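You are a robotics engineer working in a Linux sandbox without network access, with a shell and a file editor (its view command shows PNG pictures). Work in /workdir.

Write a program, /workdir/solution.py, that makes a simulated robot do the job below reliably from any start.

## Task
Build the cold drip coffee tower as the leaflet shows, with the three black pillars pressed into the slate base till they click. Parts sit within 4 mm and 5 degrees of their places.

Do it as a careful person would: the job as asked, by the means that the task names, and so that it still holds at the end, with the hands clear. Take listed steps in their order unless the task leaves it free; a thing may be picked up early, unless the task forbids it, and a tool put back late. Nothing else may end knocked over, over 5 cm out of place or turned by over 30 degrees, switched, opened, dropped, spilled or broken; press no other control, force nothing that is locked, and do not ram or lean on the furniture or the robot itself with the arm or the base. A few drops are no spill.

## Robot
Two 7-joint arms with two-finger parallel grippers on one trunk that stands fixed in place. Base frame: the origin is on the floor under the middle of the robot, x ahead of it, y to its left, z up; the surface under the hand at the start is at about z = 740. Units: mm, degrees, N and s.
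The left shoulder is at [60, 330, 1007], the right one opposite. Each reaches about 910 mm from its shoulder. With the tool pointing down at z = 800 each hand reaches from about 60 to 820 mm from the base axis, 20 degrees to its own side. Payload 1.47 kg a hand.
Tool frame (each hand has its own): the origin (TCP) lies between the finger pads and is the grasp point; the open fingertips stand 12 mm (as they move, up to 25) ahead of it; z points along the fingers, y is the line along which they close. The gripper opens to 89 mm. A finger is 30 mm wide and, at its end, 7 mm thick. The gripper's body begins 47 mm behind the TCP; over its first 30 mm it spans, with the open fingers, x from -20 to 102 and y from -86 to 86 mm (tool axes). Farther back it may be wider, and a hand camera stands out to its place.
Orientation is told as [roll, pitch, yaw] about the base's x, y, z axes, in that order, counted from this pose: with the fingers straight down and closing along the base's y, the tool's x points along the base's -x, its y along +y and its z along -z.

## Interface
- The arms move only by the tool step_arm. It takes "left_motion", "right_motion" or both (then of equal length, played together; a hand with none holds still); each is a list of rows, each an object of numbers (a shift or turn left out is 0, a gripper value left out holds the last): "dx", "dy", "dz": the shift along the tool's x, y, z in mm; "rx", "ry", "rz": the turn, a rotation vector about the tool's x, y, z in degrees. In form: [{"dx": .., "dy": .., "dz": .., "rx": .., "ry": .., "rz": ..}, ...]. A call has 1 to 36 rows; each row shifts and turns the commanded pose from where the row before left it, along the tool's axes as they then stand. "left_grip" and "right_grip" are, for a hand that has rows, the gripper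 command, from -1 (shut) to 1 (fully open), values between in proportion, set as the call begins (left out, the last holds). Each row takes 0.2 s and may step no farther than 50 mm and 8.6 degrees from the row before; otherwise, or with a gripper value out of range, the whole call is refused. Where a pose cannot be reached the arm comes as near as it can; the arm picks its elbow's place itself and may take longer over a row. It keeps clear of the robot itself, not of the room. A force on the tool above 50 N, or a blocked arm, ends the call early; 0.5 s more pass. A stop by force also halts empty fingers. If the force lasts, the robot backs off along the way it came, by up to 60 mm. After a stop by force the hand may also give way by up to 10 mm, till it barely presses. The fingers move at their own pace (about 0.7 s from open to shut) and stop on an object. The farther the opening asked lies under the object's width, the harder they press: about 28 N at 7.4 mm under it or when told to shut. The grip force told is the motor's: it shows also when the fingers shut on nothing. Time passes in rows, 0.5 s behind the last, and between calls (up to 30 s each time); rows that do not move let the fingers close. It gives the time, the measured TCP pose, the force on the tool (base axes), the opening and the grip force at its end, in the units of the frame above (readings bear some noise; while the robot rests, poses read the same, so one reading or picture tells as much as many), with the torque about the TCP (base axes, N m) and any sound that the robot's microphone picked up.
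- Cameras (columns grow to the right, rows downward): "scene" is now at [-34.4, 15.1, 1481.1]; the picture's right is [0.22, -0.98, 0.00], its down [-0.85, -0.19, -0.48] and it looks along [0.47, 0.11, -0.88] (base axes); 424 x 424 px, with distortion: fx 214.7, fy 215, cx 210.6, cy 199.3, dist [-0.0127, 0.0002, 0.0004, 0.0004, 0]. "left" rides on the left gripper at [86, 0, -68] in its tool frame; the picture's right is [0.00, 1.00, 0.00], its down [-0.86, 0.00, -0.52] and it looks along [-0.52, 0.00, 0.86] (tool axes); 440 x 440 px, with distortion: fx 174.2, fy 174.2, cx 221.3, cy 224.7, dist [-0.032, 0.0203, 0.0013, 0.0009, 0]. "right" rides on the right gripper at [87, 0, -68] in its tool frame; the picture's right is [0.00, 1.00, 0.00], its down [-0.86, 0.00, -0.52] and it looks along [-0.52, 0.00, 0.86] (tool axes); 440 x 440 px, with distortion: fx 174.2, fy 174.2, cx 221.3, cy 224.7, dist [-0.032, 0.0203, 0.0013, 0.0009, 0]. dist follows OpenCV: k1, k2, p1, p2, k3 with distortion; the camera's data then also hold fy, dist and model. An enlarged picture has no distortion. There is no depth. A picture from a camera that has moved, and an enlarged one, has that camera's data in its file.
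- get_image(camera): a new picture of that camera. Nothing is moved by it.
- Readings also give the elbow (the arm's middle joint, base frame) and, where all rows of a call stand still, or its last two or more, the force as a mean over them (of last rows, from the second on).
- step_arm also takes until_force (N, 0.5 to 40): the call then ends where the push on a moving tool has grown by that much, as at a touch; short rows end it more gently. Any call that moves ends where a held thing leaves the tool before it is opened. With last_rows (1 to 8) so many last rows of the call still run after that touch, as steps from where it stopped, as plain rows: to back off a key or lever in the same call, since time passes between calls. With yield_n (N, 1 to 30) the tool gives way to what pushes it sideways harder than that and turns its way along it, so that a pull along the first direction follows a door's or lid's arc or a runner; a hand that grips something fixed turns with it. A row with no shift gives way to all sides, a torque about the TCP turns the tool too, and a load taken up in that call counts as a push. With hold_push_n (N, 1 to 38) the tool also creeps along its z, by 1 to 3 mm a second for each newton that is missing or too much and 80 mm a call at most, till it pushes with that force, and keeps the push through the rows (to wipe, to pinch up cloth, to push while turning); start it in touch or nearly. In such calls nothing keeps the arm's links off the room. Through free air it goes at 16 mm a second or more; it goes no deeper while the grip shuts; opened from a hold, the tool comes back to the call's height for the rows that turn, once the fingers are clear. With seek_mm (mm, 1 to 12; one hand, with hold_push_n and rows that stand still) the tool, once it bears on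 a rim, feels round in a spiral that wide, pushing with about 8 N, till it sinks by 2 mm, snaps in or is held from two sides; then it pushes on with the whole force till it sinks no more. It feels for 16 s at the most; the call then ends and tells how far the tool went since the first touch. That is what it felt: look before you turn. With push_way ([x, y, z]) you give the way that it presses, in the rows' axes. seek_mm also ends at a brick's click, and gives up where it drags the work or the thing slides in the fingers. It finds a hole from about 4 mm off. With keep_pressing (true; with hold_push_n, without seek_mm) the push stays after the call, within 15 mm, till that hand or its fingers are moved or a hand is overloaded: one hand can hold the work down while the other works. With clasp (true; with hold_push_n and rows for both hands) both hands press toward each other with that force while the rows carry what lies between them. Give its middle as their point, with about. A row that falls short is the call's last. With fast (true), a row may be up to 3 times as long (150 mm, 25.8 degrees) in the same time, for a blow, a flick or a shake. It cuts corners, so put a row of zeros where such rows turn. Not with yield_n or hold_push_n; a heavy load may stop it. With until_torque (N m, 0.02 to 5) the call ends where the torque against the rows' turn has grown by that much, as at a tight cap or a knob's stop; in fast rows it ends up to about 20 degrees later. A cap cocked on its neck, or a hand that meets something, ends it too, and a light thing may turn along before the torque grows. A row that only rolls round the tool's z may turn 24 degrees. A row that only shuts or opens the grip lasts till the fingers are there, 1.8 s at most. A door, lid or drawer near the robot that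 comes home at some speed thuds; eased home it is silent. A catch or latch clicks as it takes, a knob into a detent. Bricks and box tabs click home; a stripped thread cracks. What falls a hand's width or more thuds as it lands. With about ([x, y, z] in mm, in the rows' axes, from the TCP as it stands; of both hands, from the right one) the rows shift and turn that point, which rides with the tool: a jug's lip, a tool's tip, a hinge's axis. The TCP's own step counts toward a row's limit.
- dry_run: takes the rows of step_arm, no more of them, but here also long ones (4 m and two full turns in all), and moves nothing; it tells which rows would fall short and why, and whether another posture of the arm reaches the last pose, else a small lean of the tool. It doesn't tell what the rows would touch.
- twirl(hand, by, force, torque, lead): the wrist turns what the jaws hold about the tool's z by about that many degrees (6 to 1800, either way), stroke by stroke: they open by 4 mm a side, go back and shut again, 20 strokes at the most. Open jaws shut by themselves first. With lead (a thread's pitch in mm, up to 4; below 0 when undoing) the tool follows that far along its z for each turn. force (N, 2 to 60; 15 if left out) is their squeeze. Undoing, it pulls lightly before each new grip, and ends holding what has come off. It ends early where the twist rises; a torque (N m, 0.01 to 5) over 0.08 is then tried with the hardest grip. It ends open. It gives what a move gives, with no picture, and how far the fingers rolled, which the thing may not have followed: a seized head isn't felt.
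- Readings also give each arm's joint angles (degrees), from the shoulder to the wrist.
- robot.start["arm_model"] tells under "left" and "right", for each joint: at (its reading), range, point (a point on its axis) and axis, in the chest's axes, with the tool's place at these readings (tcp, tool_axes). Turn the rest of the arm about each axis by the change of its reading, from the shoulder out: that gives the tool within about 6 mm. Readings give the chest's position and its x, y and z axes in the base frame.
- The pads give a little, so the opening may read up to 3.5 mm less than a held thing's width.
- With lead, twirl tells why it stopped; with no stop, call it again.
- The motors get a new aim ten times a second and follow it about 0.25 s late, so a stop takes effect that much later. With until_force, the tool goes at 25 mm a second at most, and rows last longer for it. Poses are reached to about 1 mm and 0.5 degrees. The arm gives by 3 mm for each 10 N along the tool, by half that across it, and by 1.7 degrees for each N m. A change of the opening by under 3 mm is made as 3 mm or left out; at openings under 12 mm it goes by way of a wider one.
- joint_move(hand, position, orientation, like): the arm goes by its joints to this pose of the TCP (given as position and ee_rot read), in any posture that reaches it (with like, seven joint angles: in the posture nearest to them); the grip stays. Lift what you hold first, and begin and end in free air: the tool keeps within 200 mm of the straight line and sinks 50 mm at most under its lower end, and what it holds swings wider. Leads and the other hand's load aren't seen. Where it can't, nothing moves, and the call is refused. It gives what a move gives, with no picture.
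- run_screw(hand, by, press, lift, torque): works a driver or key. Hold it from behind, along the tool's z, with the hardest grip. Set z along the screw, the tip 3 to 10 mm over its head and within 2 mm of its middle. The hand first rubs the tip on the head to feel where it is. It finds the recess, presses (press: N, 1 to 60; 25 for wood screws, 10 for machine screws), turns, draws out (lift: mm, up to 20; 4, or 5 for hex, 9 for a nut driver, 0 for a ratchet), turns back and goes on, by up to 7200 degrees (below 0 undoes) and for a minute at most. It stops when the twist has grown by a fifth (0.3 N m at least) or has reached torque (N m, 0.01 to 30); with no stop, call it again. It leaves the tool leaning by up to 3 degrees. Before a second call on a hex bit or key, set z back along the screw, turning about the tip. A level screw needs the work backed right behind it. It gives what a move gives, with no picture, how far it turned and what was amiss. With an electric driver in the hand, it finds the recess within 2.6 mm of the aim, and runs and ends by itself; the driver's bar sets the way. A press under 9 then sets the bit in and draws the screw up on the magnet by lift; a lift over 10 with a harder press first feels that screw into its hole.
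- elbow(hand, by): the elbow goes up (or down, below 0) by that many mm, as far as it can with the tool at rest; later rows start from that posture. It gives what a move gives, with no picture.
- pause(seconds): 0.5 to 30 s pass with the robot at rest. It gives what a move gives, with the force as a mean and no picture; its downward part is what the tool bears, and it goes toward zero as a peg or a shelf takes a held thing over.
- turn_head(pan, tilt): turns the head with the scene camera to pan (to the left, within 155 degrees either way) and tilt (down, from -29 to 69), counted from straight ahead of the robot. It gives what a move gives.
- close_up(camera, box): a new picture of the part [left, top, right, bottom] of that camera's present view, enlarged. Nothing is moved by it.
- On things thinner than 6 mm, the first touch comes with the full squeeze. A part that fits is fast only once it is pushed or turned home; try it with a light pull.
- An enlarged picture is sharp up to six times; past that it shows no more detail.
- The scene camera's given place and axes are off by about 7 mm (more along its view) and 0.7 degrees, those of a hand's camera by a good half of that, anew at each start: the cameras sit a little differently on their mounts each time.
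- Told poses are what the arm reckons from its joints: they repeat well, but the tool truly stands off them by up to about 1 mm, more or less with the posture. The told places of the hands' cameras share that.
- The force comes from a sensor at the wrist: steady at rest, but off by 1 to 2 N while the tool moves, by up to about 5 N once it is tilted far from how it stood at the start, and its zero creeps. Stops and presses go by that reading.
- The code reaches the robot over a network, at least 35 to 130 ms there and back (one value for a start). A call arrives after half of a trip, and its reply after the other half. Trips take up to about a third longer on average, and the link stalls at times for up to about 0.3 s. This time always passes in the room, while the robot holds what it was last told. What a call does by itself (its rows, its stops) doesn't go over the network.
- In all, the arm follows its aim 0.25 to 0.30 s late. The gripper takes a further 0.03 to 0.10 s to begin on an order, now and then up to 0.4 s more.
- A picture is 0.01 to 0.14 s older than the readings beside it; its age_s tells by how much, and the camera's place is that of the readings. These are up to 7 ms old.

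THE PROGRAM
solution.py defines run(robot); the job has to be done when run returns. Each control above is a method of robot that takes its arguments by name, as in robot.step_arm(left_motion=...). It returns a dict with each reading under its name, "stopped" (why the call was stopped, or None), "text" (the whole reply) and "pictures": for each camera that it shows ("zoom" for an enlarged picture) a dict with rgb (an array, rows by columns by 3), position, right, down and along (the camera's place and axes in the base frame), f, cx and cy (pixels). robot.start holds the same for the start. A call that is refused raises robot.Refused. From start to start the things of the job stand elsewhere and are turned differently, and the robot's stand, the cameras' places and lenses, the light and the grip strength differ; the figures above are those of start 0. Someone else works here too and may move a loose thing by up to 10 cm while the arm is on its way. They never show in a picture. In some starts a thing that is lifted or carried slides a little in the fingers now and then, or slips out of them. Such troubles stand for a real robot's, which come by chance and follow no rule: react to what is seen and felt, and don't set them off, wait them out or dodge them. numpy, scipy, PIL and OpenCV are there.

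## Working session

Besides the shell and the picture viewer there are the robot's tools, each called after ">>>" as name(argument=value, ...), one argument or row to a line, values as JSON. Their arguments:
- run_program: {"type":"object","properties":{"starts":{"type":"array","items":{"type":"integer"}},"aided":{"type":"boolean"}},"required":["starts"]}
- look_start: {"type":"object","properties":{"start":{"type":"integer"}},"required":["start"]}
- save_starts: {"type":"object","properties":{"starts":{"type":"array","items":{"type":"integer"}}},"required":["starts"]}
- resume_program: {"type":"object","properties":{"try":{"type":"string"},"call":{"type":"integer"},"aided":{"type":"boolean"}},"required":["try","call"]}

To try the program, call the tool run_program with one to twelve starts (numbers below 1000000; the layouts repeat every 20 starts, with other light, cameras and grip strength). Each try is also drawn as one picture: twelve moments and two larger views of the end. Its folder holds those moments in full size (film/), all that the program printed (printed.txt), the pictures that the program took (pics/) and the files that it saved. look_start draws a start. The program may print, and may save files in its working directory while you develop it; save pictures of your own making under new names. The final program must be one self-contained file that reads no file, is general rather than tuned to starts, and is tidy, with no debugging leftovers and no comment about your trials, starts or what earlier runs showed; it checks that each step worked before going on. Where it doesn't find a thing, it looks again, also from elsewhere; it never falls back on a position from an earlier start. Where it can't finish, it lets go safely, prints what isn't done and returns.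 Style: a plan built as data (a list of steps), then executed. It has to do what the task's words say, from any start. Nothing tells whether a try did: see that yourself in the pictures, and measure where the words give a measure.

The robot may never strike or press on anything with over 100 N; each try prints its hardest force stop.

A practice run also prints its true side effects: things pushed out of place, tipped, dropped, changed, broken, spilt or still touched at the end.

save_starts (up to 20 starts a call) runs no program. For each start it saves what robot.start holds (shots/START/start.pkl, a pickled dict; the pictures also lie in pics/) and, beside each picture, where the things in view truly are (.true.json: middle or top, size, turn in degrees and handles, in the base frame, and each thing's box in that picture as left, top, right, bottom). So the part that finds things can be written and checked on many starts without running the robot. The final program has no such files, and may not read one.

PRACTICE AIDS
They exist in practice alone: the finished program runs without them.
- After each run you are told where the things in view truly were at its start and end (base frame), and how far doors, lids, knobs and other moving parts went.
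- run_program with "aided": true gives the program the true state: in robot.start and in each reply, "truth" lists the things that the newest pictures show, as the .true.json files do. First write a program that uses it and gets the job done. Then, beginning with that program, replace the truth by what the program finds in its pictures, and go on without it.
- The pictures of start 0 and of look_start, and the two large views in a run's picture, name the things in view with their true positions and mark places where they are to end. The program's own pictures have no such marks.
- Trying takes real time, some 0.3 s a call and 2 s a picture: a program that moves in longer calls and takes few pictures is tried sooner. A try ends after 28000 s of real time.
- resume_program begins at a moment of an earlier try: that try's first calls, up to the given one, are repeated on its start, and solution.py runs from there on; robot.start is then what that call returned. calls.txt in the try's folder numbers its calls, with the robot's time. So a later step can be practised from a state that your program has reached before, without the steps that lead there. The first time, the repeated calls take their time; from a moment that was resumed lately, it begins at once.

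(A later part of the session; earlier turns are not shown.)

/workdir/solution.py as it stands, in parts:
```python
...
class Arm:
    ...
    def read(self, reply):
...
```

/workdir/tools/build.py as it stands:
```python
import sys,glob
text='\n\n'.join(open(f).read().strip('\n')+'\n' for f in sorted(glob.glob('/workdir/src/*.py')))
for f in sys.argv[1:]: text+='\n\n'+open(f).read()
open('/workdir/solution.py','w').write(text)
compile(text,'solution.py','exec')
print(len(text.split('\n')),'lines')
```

```bash
cd /workdir && python3 tools/build.py && wc -l solution.py && python3 -c "import ast;ast.parse(open('solution.py').read())" && sed -n 1,120p solution.py && cat tools/judge.py
```

```text
1630 lines
1629 solution.py
"""Builds the cold drip coffee tower with two arms. Lengths are in mm, angles in degrees, forces in N."""
from dataclasses import dataclass, replace
from functools import cached_property, lru_cache
from itertools import pairwise, product

import cv2
import numpy as np
from scipy.ndimage import map_coordinates
from scipy.optimize import least_squares
from scipy.spatial.transform import Rotation


class Failure(Exception):
    """Something did not work out; the step it belongs to may be tried again."""


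class Gone(Failure):
    """A thing is nowhere on the table, so it is no use trying again."""


# ---------------------------------------------------------------- poses (4 x 4 matrices)

def shift(x=0.0, y=0.0, z=0.0):
    pose = np.eye(4)
    pose[:3, 3] = x, y, z
    return pose


def turn(x=0.0, y=0.0, z=0.0):
    """The pose that turns by a rotation vector."""
    pose = np.eye(4)
    pose[:3, :3] = Rotation.from_rotvec([x, y, z], degrees=True).as_matrix()
    return pose


def raised(pose, by):
    return shift(z=by) @ pose


def displacements(changes):
    """A pose for each row of three shifts and a rotation vector."""
    poses = np.tile(np.eye(4), (len(changes), 1, 1))
    poses[:, :3, 3], poses[:, :3, :3] = changes[:, :3], Rotation.from_rotvec(changes[:, 3:], degrees=True).as_matrix()
    return poses


def inverse(pose):
    return np.linalg.inv(pose)


def apply(pose, points):
    """The points as one pose, or each of a stack of poses, carries them."""
    points = np.asarray(points, float)
    origin = pose[..., :3, 3] if points.ndim == 1 else pose[..., None, :3, 3]
    return points @ np.swapaxes(pose[..., :3, :3], -1, -2) + origin


def rotation_vector(pose):
    return Rotation.from_matrix(pose[..., :3, :3]).as_rotvec(degrees=True)


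def length(vectors):
    return np.linalg.norm(vectors, axis=-1)


def unit(vectors):
    return vectors / np.maximum(length(vectors)[..., None], 1e-9)


def distance(a, b):
    return float(length(a[:3, 3] - b[:3, 3]))


def bearing(vectors):
    return np.degrees(np.arctan2(vectors[..., 1], vectors[..., 0]))


def wrapped(angle):
    return (angle + 180) % 360 - 180


def tilt(pose):
    return np.degrees(np.arccos(np.clip(pose[..., 2, 2], -1, 1)))


def upright(pose):
    """The pose with its place and yaw, but without its tilt."""
    return shift(*pose[:3, 3]) @ turn(z=bearing(pose[:3, 0]))


def blend(a, b, share):
    """The pose at a share of the straight way from a to b."""
    pose = a @ turn(*rotation_vector(inverse(a) @ b) * share)
    pose[:3, 3] = a[:3, 3] + (b[:3, 3] - a[:3, 3]) * share
    return pose


FINGERS_DOWN = turn(y=180)


def tool_turn(heading, lean):
    """Fingers down with the camera on the side of the heading, then leant so that they point that way."""
    return turn(z=heading + 180) @ turn(y=lean) @ FINGERS_DOWN


def heading_of(tools):
    """Where the camera's side of the hand points once the fingers are swung straight down."""
    return np.degrees(np.arctan2(tools[..., 1, 0] + tools[..., 0, 1], tools[..., 0, 0] - tools[..., 1, 1]))


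# ---------------------------------------------------------------- what the things are like

TABLE = 740.0


@dataclass(frozen=True)
class Solid:
    """An upright prism with round corners; without straight sides it is a cylinder."""
    low: float
    high: float
"""judge.py < text with 'truly, at the end' lines : offsets of each part from its place"""
import sys,re,numpy as np
for line in sys.stdin:
    P=[(m[1].strip(),np.array(eval(m[2])),float(m[3])) for m in re.finditer(r'([a-z ]+) middle (\[.*?\]), turned ([-\d.]+)',line)]
    if not P: continue
    _,c,yaw=[p for p in P if p[0]=='slate base'][0]; a=np.radians(yaw); R=np.array([[np.cos(a),-np.sin(a)],[np.sin(a),np.cos(a)]])
    S=[(-62,-22),(62,-22),(0,56)]
    W={'glass beaker':[(0,0,798)],'black pillar':[(*s,817) for s in S],'brass pillar':[(*s,918.5) for s in S],'walnut deck':[(0,15.5,864),(0,15.5,959)],'grounds cup':[(0,0,880.5)],'drip screen':[(0,0,910)],'water tank':[(0,0,978)],'tank lid':[(0,0,1034.5)]}
    E=[(round(float(min(np.linalg.norm(p-[*(c[:2]+R@[x,y-7.5]),z]) for x,y,z in W[n])),1),n) for n,p,_ in P if n in W]
    print(c,yaw,len(E),'parts; worst',sorted(E)[-2:],'deck turn',[(t-yaw+180)%360-180 for n,_,t in P if 'deck' in n])
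```

>>> run_program(
  starts=[2040,2041,2042,2043,2044,2045,2046,2049,2051,2053,2056,2058],
  aided=false,
)

```text
start 2040: the program ran to its end; ended at 834 s after 357 calls; force stops 0; side effects: none; picture: runs/026_start2040/film.png
truly, at the start (base frame, mm): slate base middle [494.0, 193.0, 755.0], turned 179.0 degrees; brass pillar middle [411.0, -10.0, 797.0], turned -90.0 degrees; brass pillar middle [521.0, -10.0, 797.0], turned -90.0 degrees; brass pillar middle [631.0, -10.0, 797.0], turned -90.0 degrees; walnut deck middle [439.0, 465.0, 765.0], turned -90.0 degrees; walnut deck middle [603.0, 465.0, 765.0], turned -90.0 degrees; glass beaker middle [657.0, -69.0, 782.0], turned -94.0 degrees; grounds cup middle [533.0, -189.0, 797.0], turned -90.0 degrees; drip screen middle [495.0, -115.0, 761.0], turned 71.0 degrees; water tank middle [400.0, -211.0, 796.0], turned 150.0 degrees; tank lid middle [400.0, -74.0, 763.0], turned -11.0 degrees; black pillar middle [411.0, 330.0, 815.0], turned -90.0 degrees; black pillar middle [521.0, 330.0, 815.0], turned -90.0 degrees; black pillar middle [631.0, 330.0, 815.0], turned -90.0 degrees; bamboo peg board middle [521.0, -105.0, 763.0], turned -90.0 degrees; bamboo rack board middle [521.0, 425.0, 751.0], turned -90.0 degrees
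truly, at the end (base frame, mm): slate base middle [494.0, 193.0, 755.0], turned 179.0 degrees; brass pillar middle [494.0, 144.0, 919.0], turned 68.0 degrees; brass pillar middle [558.0, 222.0, 919.0], turned 149.0 degrees; brass pillar middle [433.0, 223.0, 919.0], turned -81.0 degrees; walnut deck middle [494.0, 185.0, 959.0], turned 179.0 degrees; walnut deck middle [495.0, 185.0, 864.0], turned 180.0 degrees; glass beaker middle [494.0, 201.0, 798.0], turned -114.0 degrees; grounds cup middle [495.0, 202.0, 881.0], turned -171.0 degrees; drip screen middle [494.0, 201.0, 910.0], turned -151.0 degrees; water tank middle [495.0, 202.0, 978.0], turned -70.0 degrees; tank lid middle [495.0, 202.0, 1035.0], turned 109.0 degrees; black pillar middle [494.0, 144.0, 817.0], turned 41.0 degrees; black pillar middle [557.0, 222.0, 817.0], turned 170.0 degrees; black pillar middle [432.0, 223.0, 817.0], turned -49.0 degrees; bamboo peg board middle [521.0, -105.0, 763.0], turned -90.0 degrees; bamboo rack board middle [521.0, 425.0, 751.0], turned -90.0 degrees

start 2041: the program ran to its end; ended at 868 s after 391 calls; force stops 0; side effects: none; picture: runs/026_start2041/film.png
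truly, at the start (base frame, mm): slate base middle [588.0, 164.0, 755.0], turned 115.0 degrees; brass pillar middle [461.0, -10.0, 797.0], turned -90.0 degrees; brass pillar middle [571.0, -10.0, 797.0], turned -90.0 degrees; brass pillar middle [681.0, -10.0, 797.0], turned -90.0 degrees; walnut deck middle [489.0, 465.0, 765.0], turned -90.0 degrees; walnut deck middle [653.0, 465.0, 765.0], turned -90.0 degrees; glass beaker middle [648.0, -72.0, 782.0], turned -56.0 degrees; grounds cup middle [583.0, -189.0, 797.0], turned -90.0 degrees; drip screen middle [404.0, -115.0, 759.0], turned 63.0 degrees; water tank middle [679.0, -189.0, 800.0], turned -90.0 degrees; tank lid middle [440.0, -208.0, 763.0], turned 62.0 degrees; black pillar middle [461.0, 330.0, 815.0], turned -90.0 degrees; black pillar middle [571.0, 330.0, 815.0], turned -90.0 degrees; black pillar middle [681.0, 330.0, 815.0], turned -90.0 degrees; bamboo peg board middle [571.0, -105.0, 763.0], turned -90.0 degrees; bamboo rack board middle [571.0, 425.0, 751.0], turned -90.0 degrees
truly, at the end (base frame, mm): slate base middle [588.0, 164.0, 755.0], turned 115.0 degrees; brass pillar middle [590.0, 233.0, 919.0], turned -170.0 degrees; brass pillar middle [641.0, 120.0, 919.0], turned 170.0 degrees; brass pillar middle [544.0, 144.0, 919.0], turned -90.0 degrees; walnut deck middle [580.0, 161.0, 959.0], turned 115.0 degrees; walnut deck middle [581.0, 161.0, 864.0], turned 114.0 degrees; glass beaker middle [596.0, 168.0, 798.0], turned -85.0 degrees; grounds cup middle [596.0, 168.0, 881.0], turned 10.0 degrees; drip screen middle [596.0, 169.0, 910.0], turned -69.0 degrees; water tank middle [595.0, 168.0, 978.0], turned 31.0 degrees; tank lid middle [595.0, 168.0, 1035.0], turned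 -178.0 degrees; black pillar middle [544.0, 144.0, 817.0], turned 61.0 degrees; black pillar middle [641.0, 120.0, 817.0], turned -29.0 degrees; black pillar middle [590.0, 233.0, 817.0], turned 141.0 degrees; bamboo peg board middle [571.0, -105.0, 763.0], turned -90.0 degrees; bamboo rack board middle [571.0, 425.0, 751.0], turned -90.0 degrees
Trying again: the walnut deck has slipped.
Trying again: the water tank has slid in the fingers.

start 2042: the program ran to its end; ended at 781 s after 351 calls; force stops 0; side effects: none; picture: runs/026_start2042/film.png
truly, at the start (base frame, mm): slate base middle [567.0, 206.0, 755.0], turned 38.0 degrees; brass pillar middle [511.0, 40.0, 797.0], turned -90.0 degrees; brass pillar middle [621.0, 40.0, 797.0], turned -90.0 degrees; brass pillar middle [731.0, 40.0, 797.0], turned -90.0 degrees; walnut deck middle [539.0, 515.0, 765.0], turned -90.0 degrees; walnut deck middle [703.0, 515.0, 765.0], turned -90.0 degrees; glass beaker middle [711.0, -63.0, 782.0], turned -90.0 degrees; grounds cup middle [633.0, -139.0, 797.0], turned -90.0 degrees; drip screen middle [598.0, -54.0, 761.0], turned 150.0 degrees; water tank middle [729.0, -139.0, 800.0], turned -90.0 degrees; tank lid middle [466.0, -149.0, 763.0], turned -137.0 degrees; black pillar middle [511.0, 380.0, 815.0], turned -90.0 degrees; black pillar middle [621.0, 380.0, 815.0], turned -90.0 degrees; black pillar middle [731.0, 380.0, 815.0], turned -90.0 degrees; bamboo peg board middle [621.0, -55.0, 763.0], turned -90.0 degrees; bamboo rack board middle [621.0, 475.0, 751.0], turned -90.0 degrees
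truly, at the end (base frame, mm): slate base middle [567.0, 206.0, 755.0], turned 38.0 degrees; brass pillar middle [634.0, 221.0, 919.0], turned 160.0 degrees; brass pillar middle [536.0, 145.0, 918.0], turned -81.0 degrees; brass pillar middle [538.0, 244.0, 919.0], turned -72.0 degrees; walnut deck middle [562.0, 211.0, 864.0], turned 38.0 degrees; walnut deck middle [562.0, 211.0, 959.0], turned 38.0 degrees; glass beaker middle [572.0, 201.0, 798.0], turned -17.0 degrees; grounds cup middle [572.0, 200.0, 881.0], turned 37.0 degrees; drip screen middle [572.0, 201.0, 910.0], turned 71.0 degrees; water tank middle [572.0, 199.0, 978.0], turned 9.0 degrees; tank lid middle [571.0, 199.0, 1035.0], turned -3.0 degrees; black pillar middle [634.0, 220.0, 817.0], turned 164.0 degrees; black pillar middle [536.0, 144.0, 817.0], turned -159.0 degrees; black pillar middle [537.0, 244.0, 817.0], turned -141.0 degrees; bamboo peg board middle [621.0, -55.0, 763.0], turned -90.0 degrees; bamboo rack board middle [621.0, 475.0, 751.0], turned -90.0 degrees

start 2043: the program ran to its end; ended at 792 s after 345 calls; force stops 0; side effects: none; picture: runs/026_start2043/film.png
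truly, at the start (base frame, mm): slate base middle [600.0, 50.0, 755.0], turned 74.0 degrees; brass pillar middle [491.0, -107.0, 797.0], turned -90.0 degrees; brass pillar middle [601.0, -107.0, 797.0], turned -90.0 degrees; brass pillar middle [711.0, -106.0, 797.0], turned -90.0 degrees; walnut deck middle [496.0, 354.0, 765.0], turned -85.0 degrees; walnut deck middle [660.0, 368.0, 765.0], turned -85.0 degrees; glass beaker middle [716.0, -169.0, 782.0], turned 100.0 degrees; grounds cup middle [614.0, -285.0, 797.0], turned -90.0 degrees; drip screen middle [610.0, -205.0, 761.0], turned -112.0 degrees; water tank middle [710.0, -285.0, 800.0], turned -90.0 degrees; tank lid middle [459.0, -213.0, 763.0], turned -108.0 degrees; black pillar middle [481.0, 217.0, 815.0], turned -85.0 degrees; black pillar middle [590.0, 227.0, 815.0], turned -85.0 degrees; black pillar middle [700.0, 236.0, 815.0], turned -85.0 degrees; bamboo peg board middle [601.0, -202.0, 763.0], turned -90.0 degrees; bamboo rack board middle [582.0, 321.0, 751.0], turned -85.0 degrees
truly, at the end (base frame, mm): slate base middle [600.0, 50.0, 755.0], turned 74.0 degrees; brass pillar middle [646.0, 102.0, 919.0], turned 168.0 degrees; brass pillar middle [612.0, -17.0, 919.0], turned 128.0 degrees; brass pillar middle [554.0, 62.0, 919.0], turned -121.0 degrees; walnut deck middle [593.0, 52.0, 959.0], turned 75.0 degrees; walnut deck middle [593.0, 52.0, 864.0], turned 74.0 degrees; glass beaker middle [608.0, 49.0, 798.0], turned 89.0 degrees; grounds cup middle [608.0, 48.0, 881.0], turned -31.0 degrees; drip screen middle [607.0, 49.0, 910.0], turned 29.0 degrees; water tank middle [608.0, 49.0, 978.0], turned 28.0 degrees; tank lid middle [608.0, 49.0, 1035.0], turned 160.0 degrees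; black pillar middle [554.0, 63.0, 817.0], turned -120.0 degrees; black pillar middle [646.0, 101.0, 817.0], turned -49.0 degrees; black pillar middle [612.0, -18.0, 817.0], turned -41.0 degrees; bamboo peg board middle [601.0, -202.0, 763.0], turned -90.0 degrees; bamboo rack board middle [582.0, 321.0, 751.0], turned -85.0 degrees

start 2044: the program ran to its end; ended at 826 s after 362 calls; force stops 0; side effects: none; picture: runs/026_start2044/film.png
truly, at the start (base frame, mm): slate base middle [459.0, 56.0, 755.0], turned -4.0 degrees; brass pillar middle [411.0, -110.0, 797.0], turned -90.0 degrees; brass pillar middle [521.0, -110.0, 797.0], turned -90.0 degrees; brass pillar middle [631.0, -110.0, 797.0], turned -90.0 degrees; walnut deck middle [439.0, 365.0, 765.0], turned -90.0 degrees; walnut deck middle [603.0, 365.0, 765.0], turned -90.0 degrees; glass beaker middle [588.0, -195.0, 782.0], turned -170.0 degrees; grounds cup middle [533.0, -289.0, 797.0], turned -90.0 degrees; drip screen middle [488.0, -171.0, 761.0], turned 143.0 degrees; water tank middle [629.0, -289.0, 800.0], turned -90.0 degrees; tank lid middle [362.0, -266.0, 763.0], turned 0.0 degrees; black pillar middle [411.0, 230.0, 815.0], turned -90.0 degrees; black pillar middle [521.0, 230.0, 815.0], turned -90.0 degrees; black pillar middle [631.0, 230.0, 815.0], turned -90.0 degrees; bamboo peg board middle [521.0, -205.0, 763.0], turned -90.0 degrees; bamboo rack board middle [521.0, 325.0, 751.0], turned -90.0 degrees
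truly, at the end (base frame, mm): slate base middle [459.0, 56.0, 755.0], turned -4.0 degrees; brass pillar middle [463.0, 104.0, 919.0], turned -20.0 degrees; brass pillar middle [518.0, 22.0, 919.0], turned 19.0 degrees; brass pillar middle [395.0, 30.0, 919.0], turned 58.0 degrees; walnut deck middle [460.0, 63.0, 959.0], turned -4.0 degrees; walnut deck middle [460.0, 64.0, 864.0], turned -4.0 degrees; glass beaker middle [459.0, 48.0, 798.0], turned 140.0 degrees; grounds cup middle [459.0, 49.0, 881.0], turned 18.0 degrees; drip screen middle [460.0, 49.0, 910.0], turned -101.0 degrees; water tank middle [459.0, 48.0, 978.0], turned 69.0 degrees; tank lid middle [459.0, 48.0, 1035.0], turned 160.0 degrees; black pillar middle [462.0, 104.0, 817.0], turned -121.0 degrees; black pillar middle [519.0, 22.0, 817.0], turned -150.0 degrees; black pillar middle [395.0, 30.0, 817.0], turned 71.0 degrees; bamboo peg board middle [521.0, -205.0, 763.0], turned -90.0 degrees; bamboo rack board middle [521.0, 325.0, 751.0], turned -90.0 degrees

start 2045: the program ran to its end; ended at 1063 s after 429 calls; force stops 0; side effects: none; picture: runs/026_start2045/film.png
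truly, at the start (base frame, mm): slate base middle [510.0, 172.0, 755.0], turned 30.0 degrees; brass pillar middle [411.0, -10.0, 797.0], turned -90.0 degrees; brass pillar middle [521.0, -10.0, 797.0], turned -90.0 degrees; brass pillar middle [631.0, -10.0, 797.0], turned -90.0 degrees; walnut deck middle [439.0, 465.0, 765.0], turned -90.0 degrees; walnut deck middle [603.0, 465.0, 765.0], turned -90.0 degrees; glass beaker middle [603.0, -113.0, 782.0], turned -179.0 degrees; grounds cup middle [533.0, -189.0, 797.0], turned -90.0 degrees; drip screen middle [397.0, -203.0, 761.0], turned -114.0 degrees; water tank middle [629.0, -189.0, 800.0], turned -90.0 degrees; tank lid middle [515.0, -102.0, 763.0], turned -109.0 degrees; black pillar middle [411.0, 330.0, 815.0], turned -90.0 degrees; black pillar middle [521.0, 330.0, 815.0], turned -90.0 degrees; black pillar middle [631.0, 330.0, 815.0], turned -90.0 degrees; bamboo peg board middle [521.0, -105.0, 763.0], turned -90.0 degrees; bamboo rack board middle [521.0, 425.0, 751.0], turned -90.0 degrees
truly, at the end (base frame, mm): slate base middle [510.0, 172.0, 755.0], turned 30.0 degrees; brass pillar middle [579.0, 178.0, 919.0], turned -155.0 degrees; brass pillar middle [472.0, 116.0, 919.0], turned -31.0 degrees; brass pillar middle [485.0, 215.0, 919.0], turned -89.0 degrees; walnut deck middle [506.0, 179.0, 959.0], turned 30.0 degrees; walnut deck middle [506.0, 179.0, 864.0], turned 31.0 degrees; glass beaker middle [513.0, 166.0, 798.0], turned -29.0 degrees; grounds cup middle [514.0, 167.0, 881.0], turned 50.0 degrees; drip screen middle [514.0, 168.0, 910.0], turned 45.0 degrees; water tank middle [514.0, 167.0, 978.0], turned 70.0 degrees; tank lid middle [514.0, 168.0, 1035.0], turned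 31.0 degrees; black pillar middle [485.0, 214.0, 817.0], turned -162.0 degrees; black pillar middle [578.0, 178.0, 817.0], turned 8.0 degrees; black pillar middle [471.0, 115.0, 817.0], turned -151.0 degrees; bamboo peg board middle [520.0, -107.0, 763.0], turned -90.0 degrees; bamboo rack board middle [521.0, 425.0, 751.0], turned -90.0 degrees
Trying again: the brass pillar has slipped.
Trying again: the brass pillar has slipped.

start 2046: the program ran to its end; ended at 1498 s after 494 calls; force stops 0; side effects: none; picture: runs/026_start2046/film.png
truly, at the start (base frame, mm): slate base middle [595.0, 127.0, 755.0], turned -172.0 degrees; brass pillar middle [511.0, -60.0, 797.0], turned -90.0 degrees; brass pillar middle [621.0, -60.0, 797.0], turned -90.0 degrees; brass pillar middle [731.0, -60.0, 797.0], turned -90.0 degrees; walnut deck middle [538.0, 416.0, 765.0], turned -88.0 degrees; walnut deck middle [702.0, 422.0, 765.0], turned -88.0 degrees; glass beaker middle [721.0, -140.0, 782.0], turned -90.0 degrees; grounds cup middle [633.0, -239.0, 797.0], turned -90.0 degrees; drip screen middle [467.0, -260.0, 761.0], turned -16.0 degrees; water tank middle [729.0, -239.0, 800.0], turned -90.0 degrees; tank lid middle [452.0, -148.0, 762.0], turned 18.0 degrees; black pillar middle [516.0, 280.0, 815.0], turned -88.0 degrees; black pillar middle [626.0, 284.0, 815.0], turned -88.0 degrees; black pillar middle [736.0, 289.0, 815.0], turned -88.0 degrees; bamboo peg board middle [621.0, -155.0, 763.0], turned -90.0 degrees; bamboo rack board middle [622.0, 379.0, 751.0], turned -88.0 degrees
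truly, at the end (base frame, mm): slate base middle [595.0, 127.0, 755.0], turned -172.0 degrees; brass pillar middle [530.0, 147.0, 919.0], turned 20.0 degrees; brass pillar middle [653.0, 166.0, 919.0], turned -180.0 degrees; brass pillar middle [602.0, 79.0, 918.0], turned -30.0 degrees; walnut deck middle [597.0, 119.0, 864.0], turned -171.0 degrees; walnut deck middle [597.0, 119.0, 959.0], turned -172.0 degrees; glass beaker middle [594.0, 135.0, 798.0], turned -120.0 degrees; grounds cup middle [595.0, 135.0, 881.0], turned 10.0 degrees; drip screen middle [594.0, 136.0, 910.0], turned 136.0 degrees; water tank middle [595.0, 135.0, 978.0], turned -100.0 degrees; tank lid middle [462.0, 37.0, 755.0], turned -123.0 degrees; black pillar middle [652.0, 165.0, 817.0], turned -92.0 degrees; black pillar middle [530.0, 147.0, 817.0], turned 28.0 degrees; black pillar middle [603.0, 79.0, 817.0], turned 24.0 degrees; bamboo peg board middle [621.0, -155.0, 763.0], turned -90.0 degrees; bamboo rack board middle [622.0, 379.0, 751.0], turned -88.0 degrees
Trying again: the walnut deck has slipped.
Trying again: the tank lid has slipped.
Trying again: no hand can bring the tank lid to its place.
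Trying again: no hand can bring the tank lid to its place.
Trying again: no hand can bring the tank lid to its place.
Trying again: no hand can bring the tank lid to its place.
Trying again: no hand can bring the tank lid to its place.
Trying again: no hand can bring the tank lid to its place.
Gave up: no hand can bring the tank lid to its place. Not done: lid.

start 2049: the program ran to its end; ended at 792 s after 358 calls; force stops 0; side effects: none; picture: runs/026_start2049/film.png
truly, at the start (base frame, mm): slate base middle [433.0, 57.0, 755.0], turned 37.0 degrees; brass pillar middle [417.0, -109.0, 797.0], turned -91.0 degrees; brass pillar middle [527.0, -112.0, 797.0], turned -91.0 degrees; brass pillar middle [637.0, -115.0, 797.0], turned -91.0 degrees; walnut deck middle [435.0, 355.0, 765.0], turned -85.0 degrees; walnut deck middle [598.0, 368.0, 765.0], turned -85.0 degrees; glass beaker middle [673.0, -198.0, 782.0], turned 178.0 degrees; grounds cup middle [535.0, -291.0, 797.0], turned -91.0 degrees; drip screen middle [488.0, -217.0, 761.0], turned -56.0 degrees; water tank middle [631.0, -294.0, 800.0], turned -91.0 degrees; tank lid middle [450.0, -301.0, 763.0], turned 115.0 degrees; black pillar middle [418.0, 218.0, 815.0], turned -85.0 degrees; black pillar middle [528.0, 227.0, 815.0], turned -85.0 degrees; black pillar middle [637.0, 236.0, 815.0], turned -85.0 degrees; bamboo peg board middle [525.0, -207.0, 763.0], turned -91.0 degrees; bamboo rack board middle [520.0, 322.0, 751.0], turned -85.0 degrees
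truly, at the end (base frame, mm): slate base middle [434.0, 57.0, 755.0], turned 37.0 degrees; brass pillar middle [405.0, 96.0, 919.0], turned 131.0 degrees; brass pillar middle [501.0, 71.0, 919.0], turned -40.0 degrees; brass pillar middle [402.0, -4.0, 919.0], turned -23.0 degrees; walnut deck middle [429.0, 63.0, 959.0], turned 37.0 degrees; walnut deck middle [429.0, 63.0, 864.0], turned 37.0 degrees; glass beaker middle [438.0, 52.0, 798.0], turned -121.0 degrees; grounds cup middle [438.0, 52.0, 881.0], turned 93.0 degrees; drip screen middle [439.0, 53.0, 910.0], turned 87.0 degrees; water tank middle [438.0, 52.0, 978.0], turned 80.0 degrees; tank lid middle [439.0, 52.0, 1035.0], turned 165.0 degrees; black pillar middle [405.0, 96.0, 817.0], turned 10.0 degrees; black pillar middle [501.0, 71.0, 817.0], turned -121.0 degrees; black pillar middle [402.0, -4.0, 817.0], turned -81.0 degrees; bamboo peg board middle [525.0, -207.0, 763.0], turned -91.0 degrees; bamboo rack board middle [520.0, 322.0, 751.0], turned -85.0 degrees

start 2051: the program ran to its end; ended at 801 s after 352 calls; force stops 0; side effects: none; picture: runs/026_start2051/film.png
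truly, at the start (base frame, mm): slate base middle [525.0, 106.0, 755.0], turned 9.0 degrees; brass pillar middle [411.0, -60.0, 797.0], turned -90.0 degrees; brass pillar middle [521.0, -60.0, 797.0], turned -90.0 degrees; brass pillar middle [631.0, -60.0, 797.0], turned -90.0 degrees; walnut deck middle [439.0, 415.0, 765.0], turned -90.0 degrees; walnut deck middle [603.0, 415.0, 765.0], turned -90.0 degrees; glass beaker middle [621.0, -140.0, 782.0], turned -90.0 degrees; grounds cup middle [533.0, -239.0, 797.0], turned -90.0 degrees; drip screen middle [543.0, -119.0, 761.0], turned 6.0 degrees; water tank middle [629.0, -239.0, 800.0], turned -90.0 degrees; tank lid middle [374.0, -244.0, 763.0], turned 125.0 degrees; black pillar middle [411.0, 280.0, 815.0], turned -90.0 degrees; black pillar middle [521.0, 280.0, 815.0], turned -90.0 degrees; black pillar middle [631.0, 280.0, 815.0], turned -90.0 degrees; bamboo peg board middle [521.0, -155.0, 763.0], turned -90.0 degrees; bamboo rack board middle [521.0, 375.0, 751.0], turned -90.0 degrees
truly, at the end (base frame, mm): slate base middle [525.0, 106.0, 755.0], turned 9.0 degrees; brass pillar middle [517.0, 154.0, 918.0], turned -153.0 degrees; brass pillar middle [591.0, 88.0, 919.0], turned 10.0 degrees; brass pillar middle [468.0, 66.0, 919.0], turned 0.0 degrees; walnut deck middle [523.0, 114.0, 959.0], turned 10.0 degrees; walnut deck middle [524.0, 114.0, 864.0], turned 10.0 degrees; glass beaker middle [526.0, 99.0, 798.0], turned -170.0 degrees; grounds cup middle [527.0, 100.0, 881.0], turned -111.0 degrees; drip screen middle [528.0, 100.0, 910.0], turned 76.0 degrees; water tank middle [526.0, 99.0, 978.0], turned 176.0 degrees; tank lid middle [525.0, 100.0, 1035.0], turned -85.0 degrees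; black pillar middle [517.0, 154.0, 817.0], turned 21.0 degrees; black pillar middle [468.0, 67.0, 817.0], turned -92.0 degrees; black pillar middle [591.0, 87.0, 817.0], turned 129.0 degrees; bamboo peg board middle [521.0, -155.0, 763.0], turned -90.0 degrees; bamboo rack board middle [521.0, 375.0, 751.0], turned -90.0 degrees

start 2053: the program ran to its end; ended at 1406 s after 406 calls; force stops 0; side effects: tower high1 on the floor; picture: runs/026_start2053/film.png
truly, at the start (base frame, mm): slate base middle [514.0, 214.0, 755.0], turned -99.0 degrees; brass pillar middle [461.0, 40.0, 797.0], turned -90.0 degrees; brass pillar middle [571.0, 40.0, 797.0], turned -90.0 degrees; brass pillar middle [681.0, 40.0, 797.0], turned -90.0 degrees; walnut deck middle [490.0, 506.0, 765.0], turned -86.0 degrees; walnut deck middle [654.0, 517.0, 765.0], turned -86.0 degrees; glass beaker middle [671.0, -40.0, 782.0], turned -90.0 degrees; grounds cup middle [583.0, -139.0, 797.0], turned -90.0 degrees; drip screen middle [557.0, -32.0, 761.0], turned -80.0 degrees; water tank middle [679.0, -139.0, 800.0], turned -90.0 degrees; tank lid middle [436.0, -23.0, 763.0], turned 12.0 degrees; black pillar middle [471.0, 370.0, 815.0], turned -86.0 degrees; black pillar middle [581.0, 377.0, 815.0], turned -86.0 degrees; black pillar middle [691.0, 384.0, 815.0], turned -86.0 degrees; bamboo peg board middle [571.0, -55.0, 763.0], turned -90.0 degrees; bamboo rack board middle [575.0, 472.0, 751.0], turned -86.0 degrees
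truly, at the end (base frame, mm): slate base middle [514.0, 214.0, 755.0], turned -99.0 degrees; brass pillar middle [494.0, 280.0, 919.0], turned -143.0 degrees; brass pillar middle [372.0, 291.0, 9.0], turned 163.0 degrees; brass pillar middle [681.0, 40.0, 797.0], turned -90.0 degrees; walnut deck middle [490.0, 506.0, 765.0], turned -86.0 degrees; walnut deck middle [522.0, 213.0, 864.0], turned -98.0 degrees; glass beaker middle [507.0, 216.0, 798.0], turned -110.0 degrees; grounds cup middle [508.0, 216.0, 881.0], turned 160.0 degrees; drip screen middle [508.0, 216.0, 910.0], turned -167.0 degrees; water tank middle [679.0, -139.0, 800.0], turned -90.0 degrees; tank lid middle [436.0, -23.0, 763.0], turned 12.0 degrees; black pillar middle [562.0, 207.0, 817.0], turned -82.0 degrees; black pillar middle [476.0, 157.0, 817.0], turned 171.0 degrees; black pillar middle [494.0, 280.0, 817.0], turned -145.0 degrees; bamboo peg board middle [571.0, -55.0, 763.0], turned -90.0 degrees; bamboo rack board middle [575.0, 472.0, 751.0], turned -86.0 degrees
Trying again: the brass pillar has slipped.
Trying again: the brass pillar has slipped.
Gave up: the brass pillar is nowhere to be seen. Not done: second brass pillar, third brass pillar, upper deck, water tank, lid.

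start 2056: the program ran to its end; ended at 830 s after 376 calls; force stops 0; side effects: none; picture: runs/026_start2056/film.png
truly, at the start (base frame, mm): slate base middle [579.0, 81.0, 755.0], turned 82.0 degrees; brass pillar middle [461.0, -110.0, 797.0], turned -90.0 degrees; brass pillar middle [571.0, -110.0, 797.0], turned -90.0 degrees; brass pillar middle [681.0, -110.0, 797.0], turned -90.0 degrees; walnut deck middle [485.0, 362.0, 765.0], turned -88.0 degrees; walnut deck middle [649.0, 368.0, 765.0], turned -88.0 degrees; glass beaker middle [671.0, -190.0, 782.0], turned -90.0 degrees; grounds cup middle [583.0, -289.0, 797.0], turned -90.0 degrees; drip screen middle [597.0, -218.0, 761.0], turned -161.0 degrees; water tank middle [417.0, -193.0, 796.0], turned -175.0 degrees; tank lid middle [460.0, -295.0, 763.0], turned 27.0 degrees; black pillar middle [462.0, 226.0, 815.0], turned -88.0 degrees; black pillar middle [571.0, 230.0, 815.0], turned -88.0 degrees; black pillar middle [681.0, 234.0, 815.0], turned -88.0 degrees; bamboo rack board middle [568.0, 325.0, 751.0], turned -88.0 degrees; bamboo peg board middle [571.0, -205.0, 763.0], turned -90.0 degrees
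truly, at the end (base frame, mm): slate base middle [578.0, 81.0, 755.0], turned 82.0 degrees; brass pillar middle [530.0, 88.0, 919.0], turned 63.0 degrees; brass pillar middle [618.0, 140.0, 919.0], turned -179.0 degrees; brass pillar middle [600.0, 17.0, 919.0], turned -61.0 degrees; walnut deck middle [571.0, 83.0, 959.0], turned 82.0 degrees; walnut deck middle [571.0, 83.0, 864.0], turned 82.0 degrees; glass beaker middle [586.0, 81.0, 798.0], turned 70.0 degrees; grounds cup middle [587.0, 82.0, 881.0], turned 50.0 degrees; drip screen middle [587.0, 82.0, 910.0], turned -4.0 degrees; water tank middle [586.0, 82.0, 978.0], turned -45.0 degrees; tank lid middle [586.0, 82.0, 1035.0], turned -42.0 degrees; black pillar middle [599.0, 16.0, 817.0], turned 30.0 degrees; black pillar middle [617.0, 140.0, 817.0], turned 5.0 degrees; black pillar middle [530.0, 88.0, 817.0], turned -81.0 degrees; bamboo peg board middle [571.0, -205.0, 763.0], turned -90.0 degrees; bamboo rack board middle [568.0, 325.0, 751.0], turned -88.0 degrees

start 2058: the program ran to its end; ended at 831 s after 371 calls; force stops 0; side effects: none; picture: runs/026_start2058/film.png
truly, at the start (base frame, mm): slate base middle [556.0, 198.0, 755.0], turned 7.0 degrees; brass pillar middle [411.0, -10.0, 797.0], turned -90.0 degrees; brass pillar middle [521.0, -10.0, 797.0], turned -90.0 degrees; brass pillar middle [631.0, -10.0, 797.0], turned -90.0 degrees; walnut deck middle [439.0, 465.0, 765.0], turned -90.0 degrees; walnut deck middle [603.0, 465.0, 765.0], turned -90.0 degrees; glass beaker middle [558.0, -111.0, 782.0], turned 168.0 degrees; grounds cup middle [533.0, -189.0, 797.0], turned -90.0 degrees; drip screen middle [382.0, -109.0, 761.0], turned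 -92.0 degrees; water tank middle [629.0, -189.0, 800.0], turned -90.0 degrees; tank lid middle [420.0, -212.0, 763.0], turned 12.0 degrees; black pillar middle [411.0, 330.0, 815.0], turned -90.0 degrees; black pillar middle [521.0, 330.0, 815.0], turned -90.0 degrees; black pillar middle [631.0, 330.0, 815.0], turned -90.0 degrees; bamboo rack board middle [521.0, 425.0, 751.0], turned -90.0 degrees; bamboo peg board middle [521.0, -105.0, 763.0], turned -90.0 degrees
truly, at the end (base frame, mm): slate base middle [556.0, 198.0, 755.0], turned 7.0 degrees; brass pillar middle [550.0, 247.0, 919.0], turned -150.0 degrees; brass pillar middle [622.0, 177.0, 919.0], turned 130.0 degrees; brass pillar middle [498.0, 162.0, 919.0], turned -39.0 degrees; walnut deck middle [555.0, 206.0, 959.0], turned 7.0 degrees; walnut deck middle [555.0, 206.0, 864.0], turned 7.0 degrees; glass beaker middle [557.0, 191.0, 798.0], turned -42.0 degrees; grounds cup middle [557.0, 191.0, 881.0], turned 21.0 degrees; water tank middle [556.0, 191.0, 978.0], turned 71.0 degrees; tank lid middle [556.0, 191.0, 1035.0], turned 142.0 degrees; black pillar middle [550.0, 247.0, 817.0], turned -129.0 degrees; black pillar middle [498.0, 162.0, 817.0], turned 179.0 degrees; black pillar middle [621.0, 176.0, 817.0], turned 126.0 degrees; bamboo peg board middle [521.0, -105.0, 763.0], turned -90.0 degrees; bamboo rack board middle [521.0, 425.0, 751.0], turned -90.0 degrees
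Trying again: the walnut deck has slipped.
```

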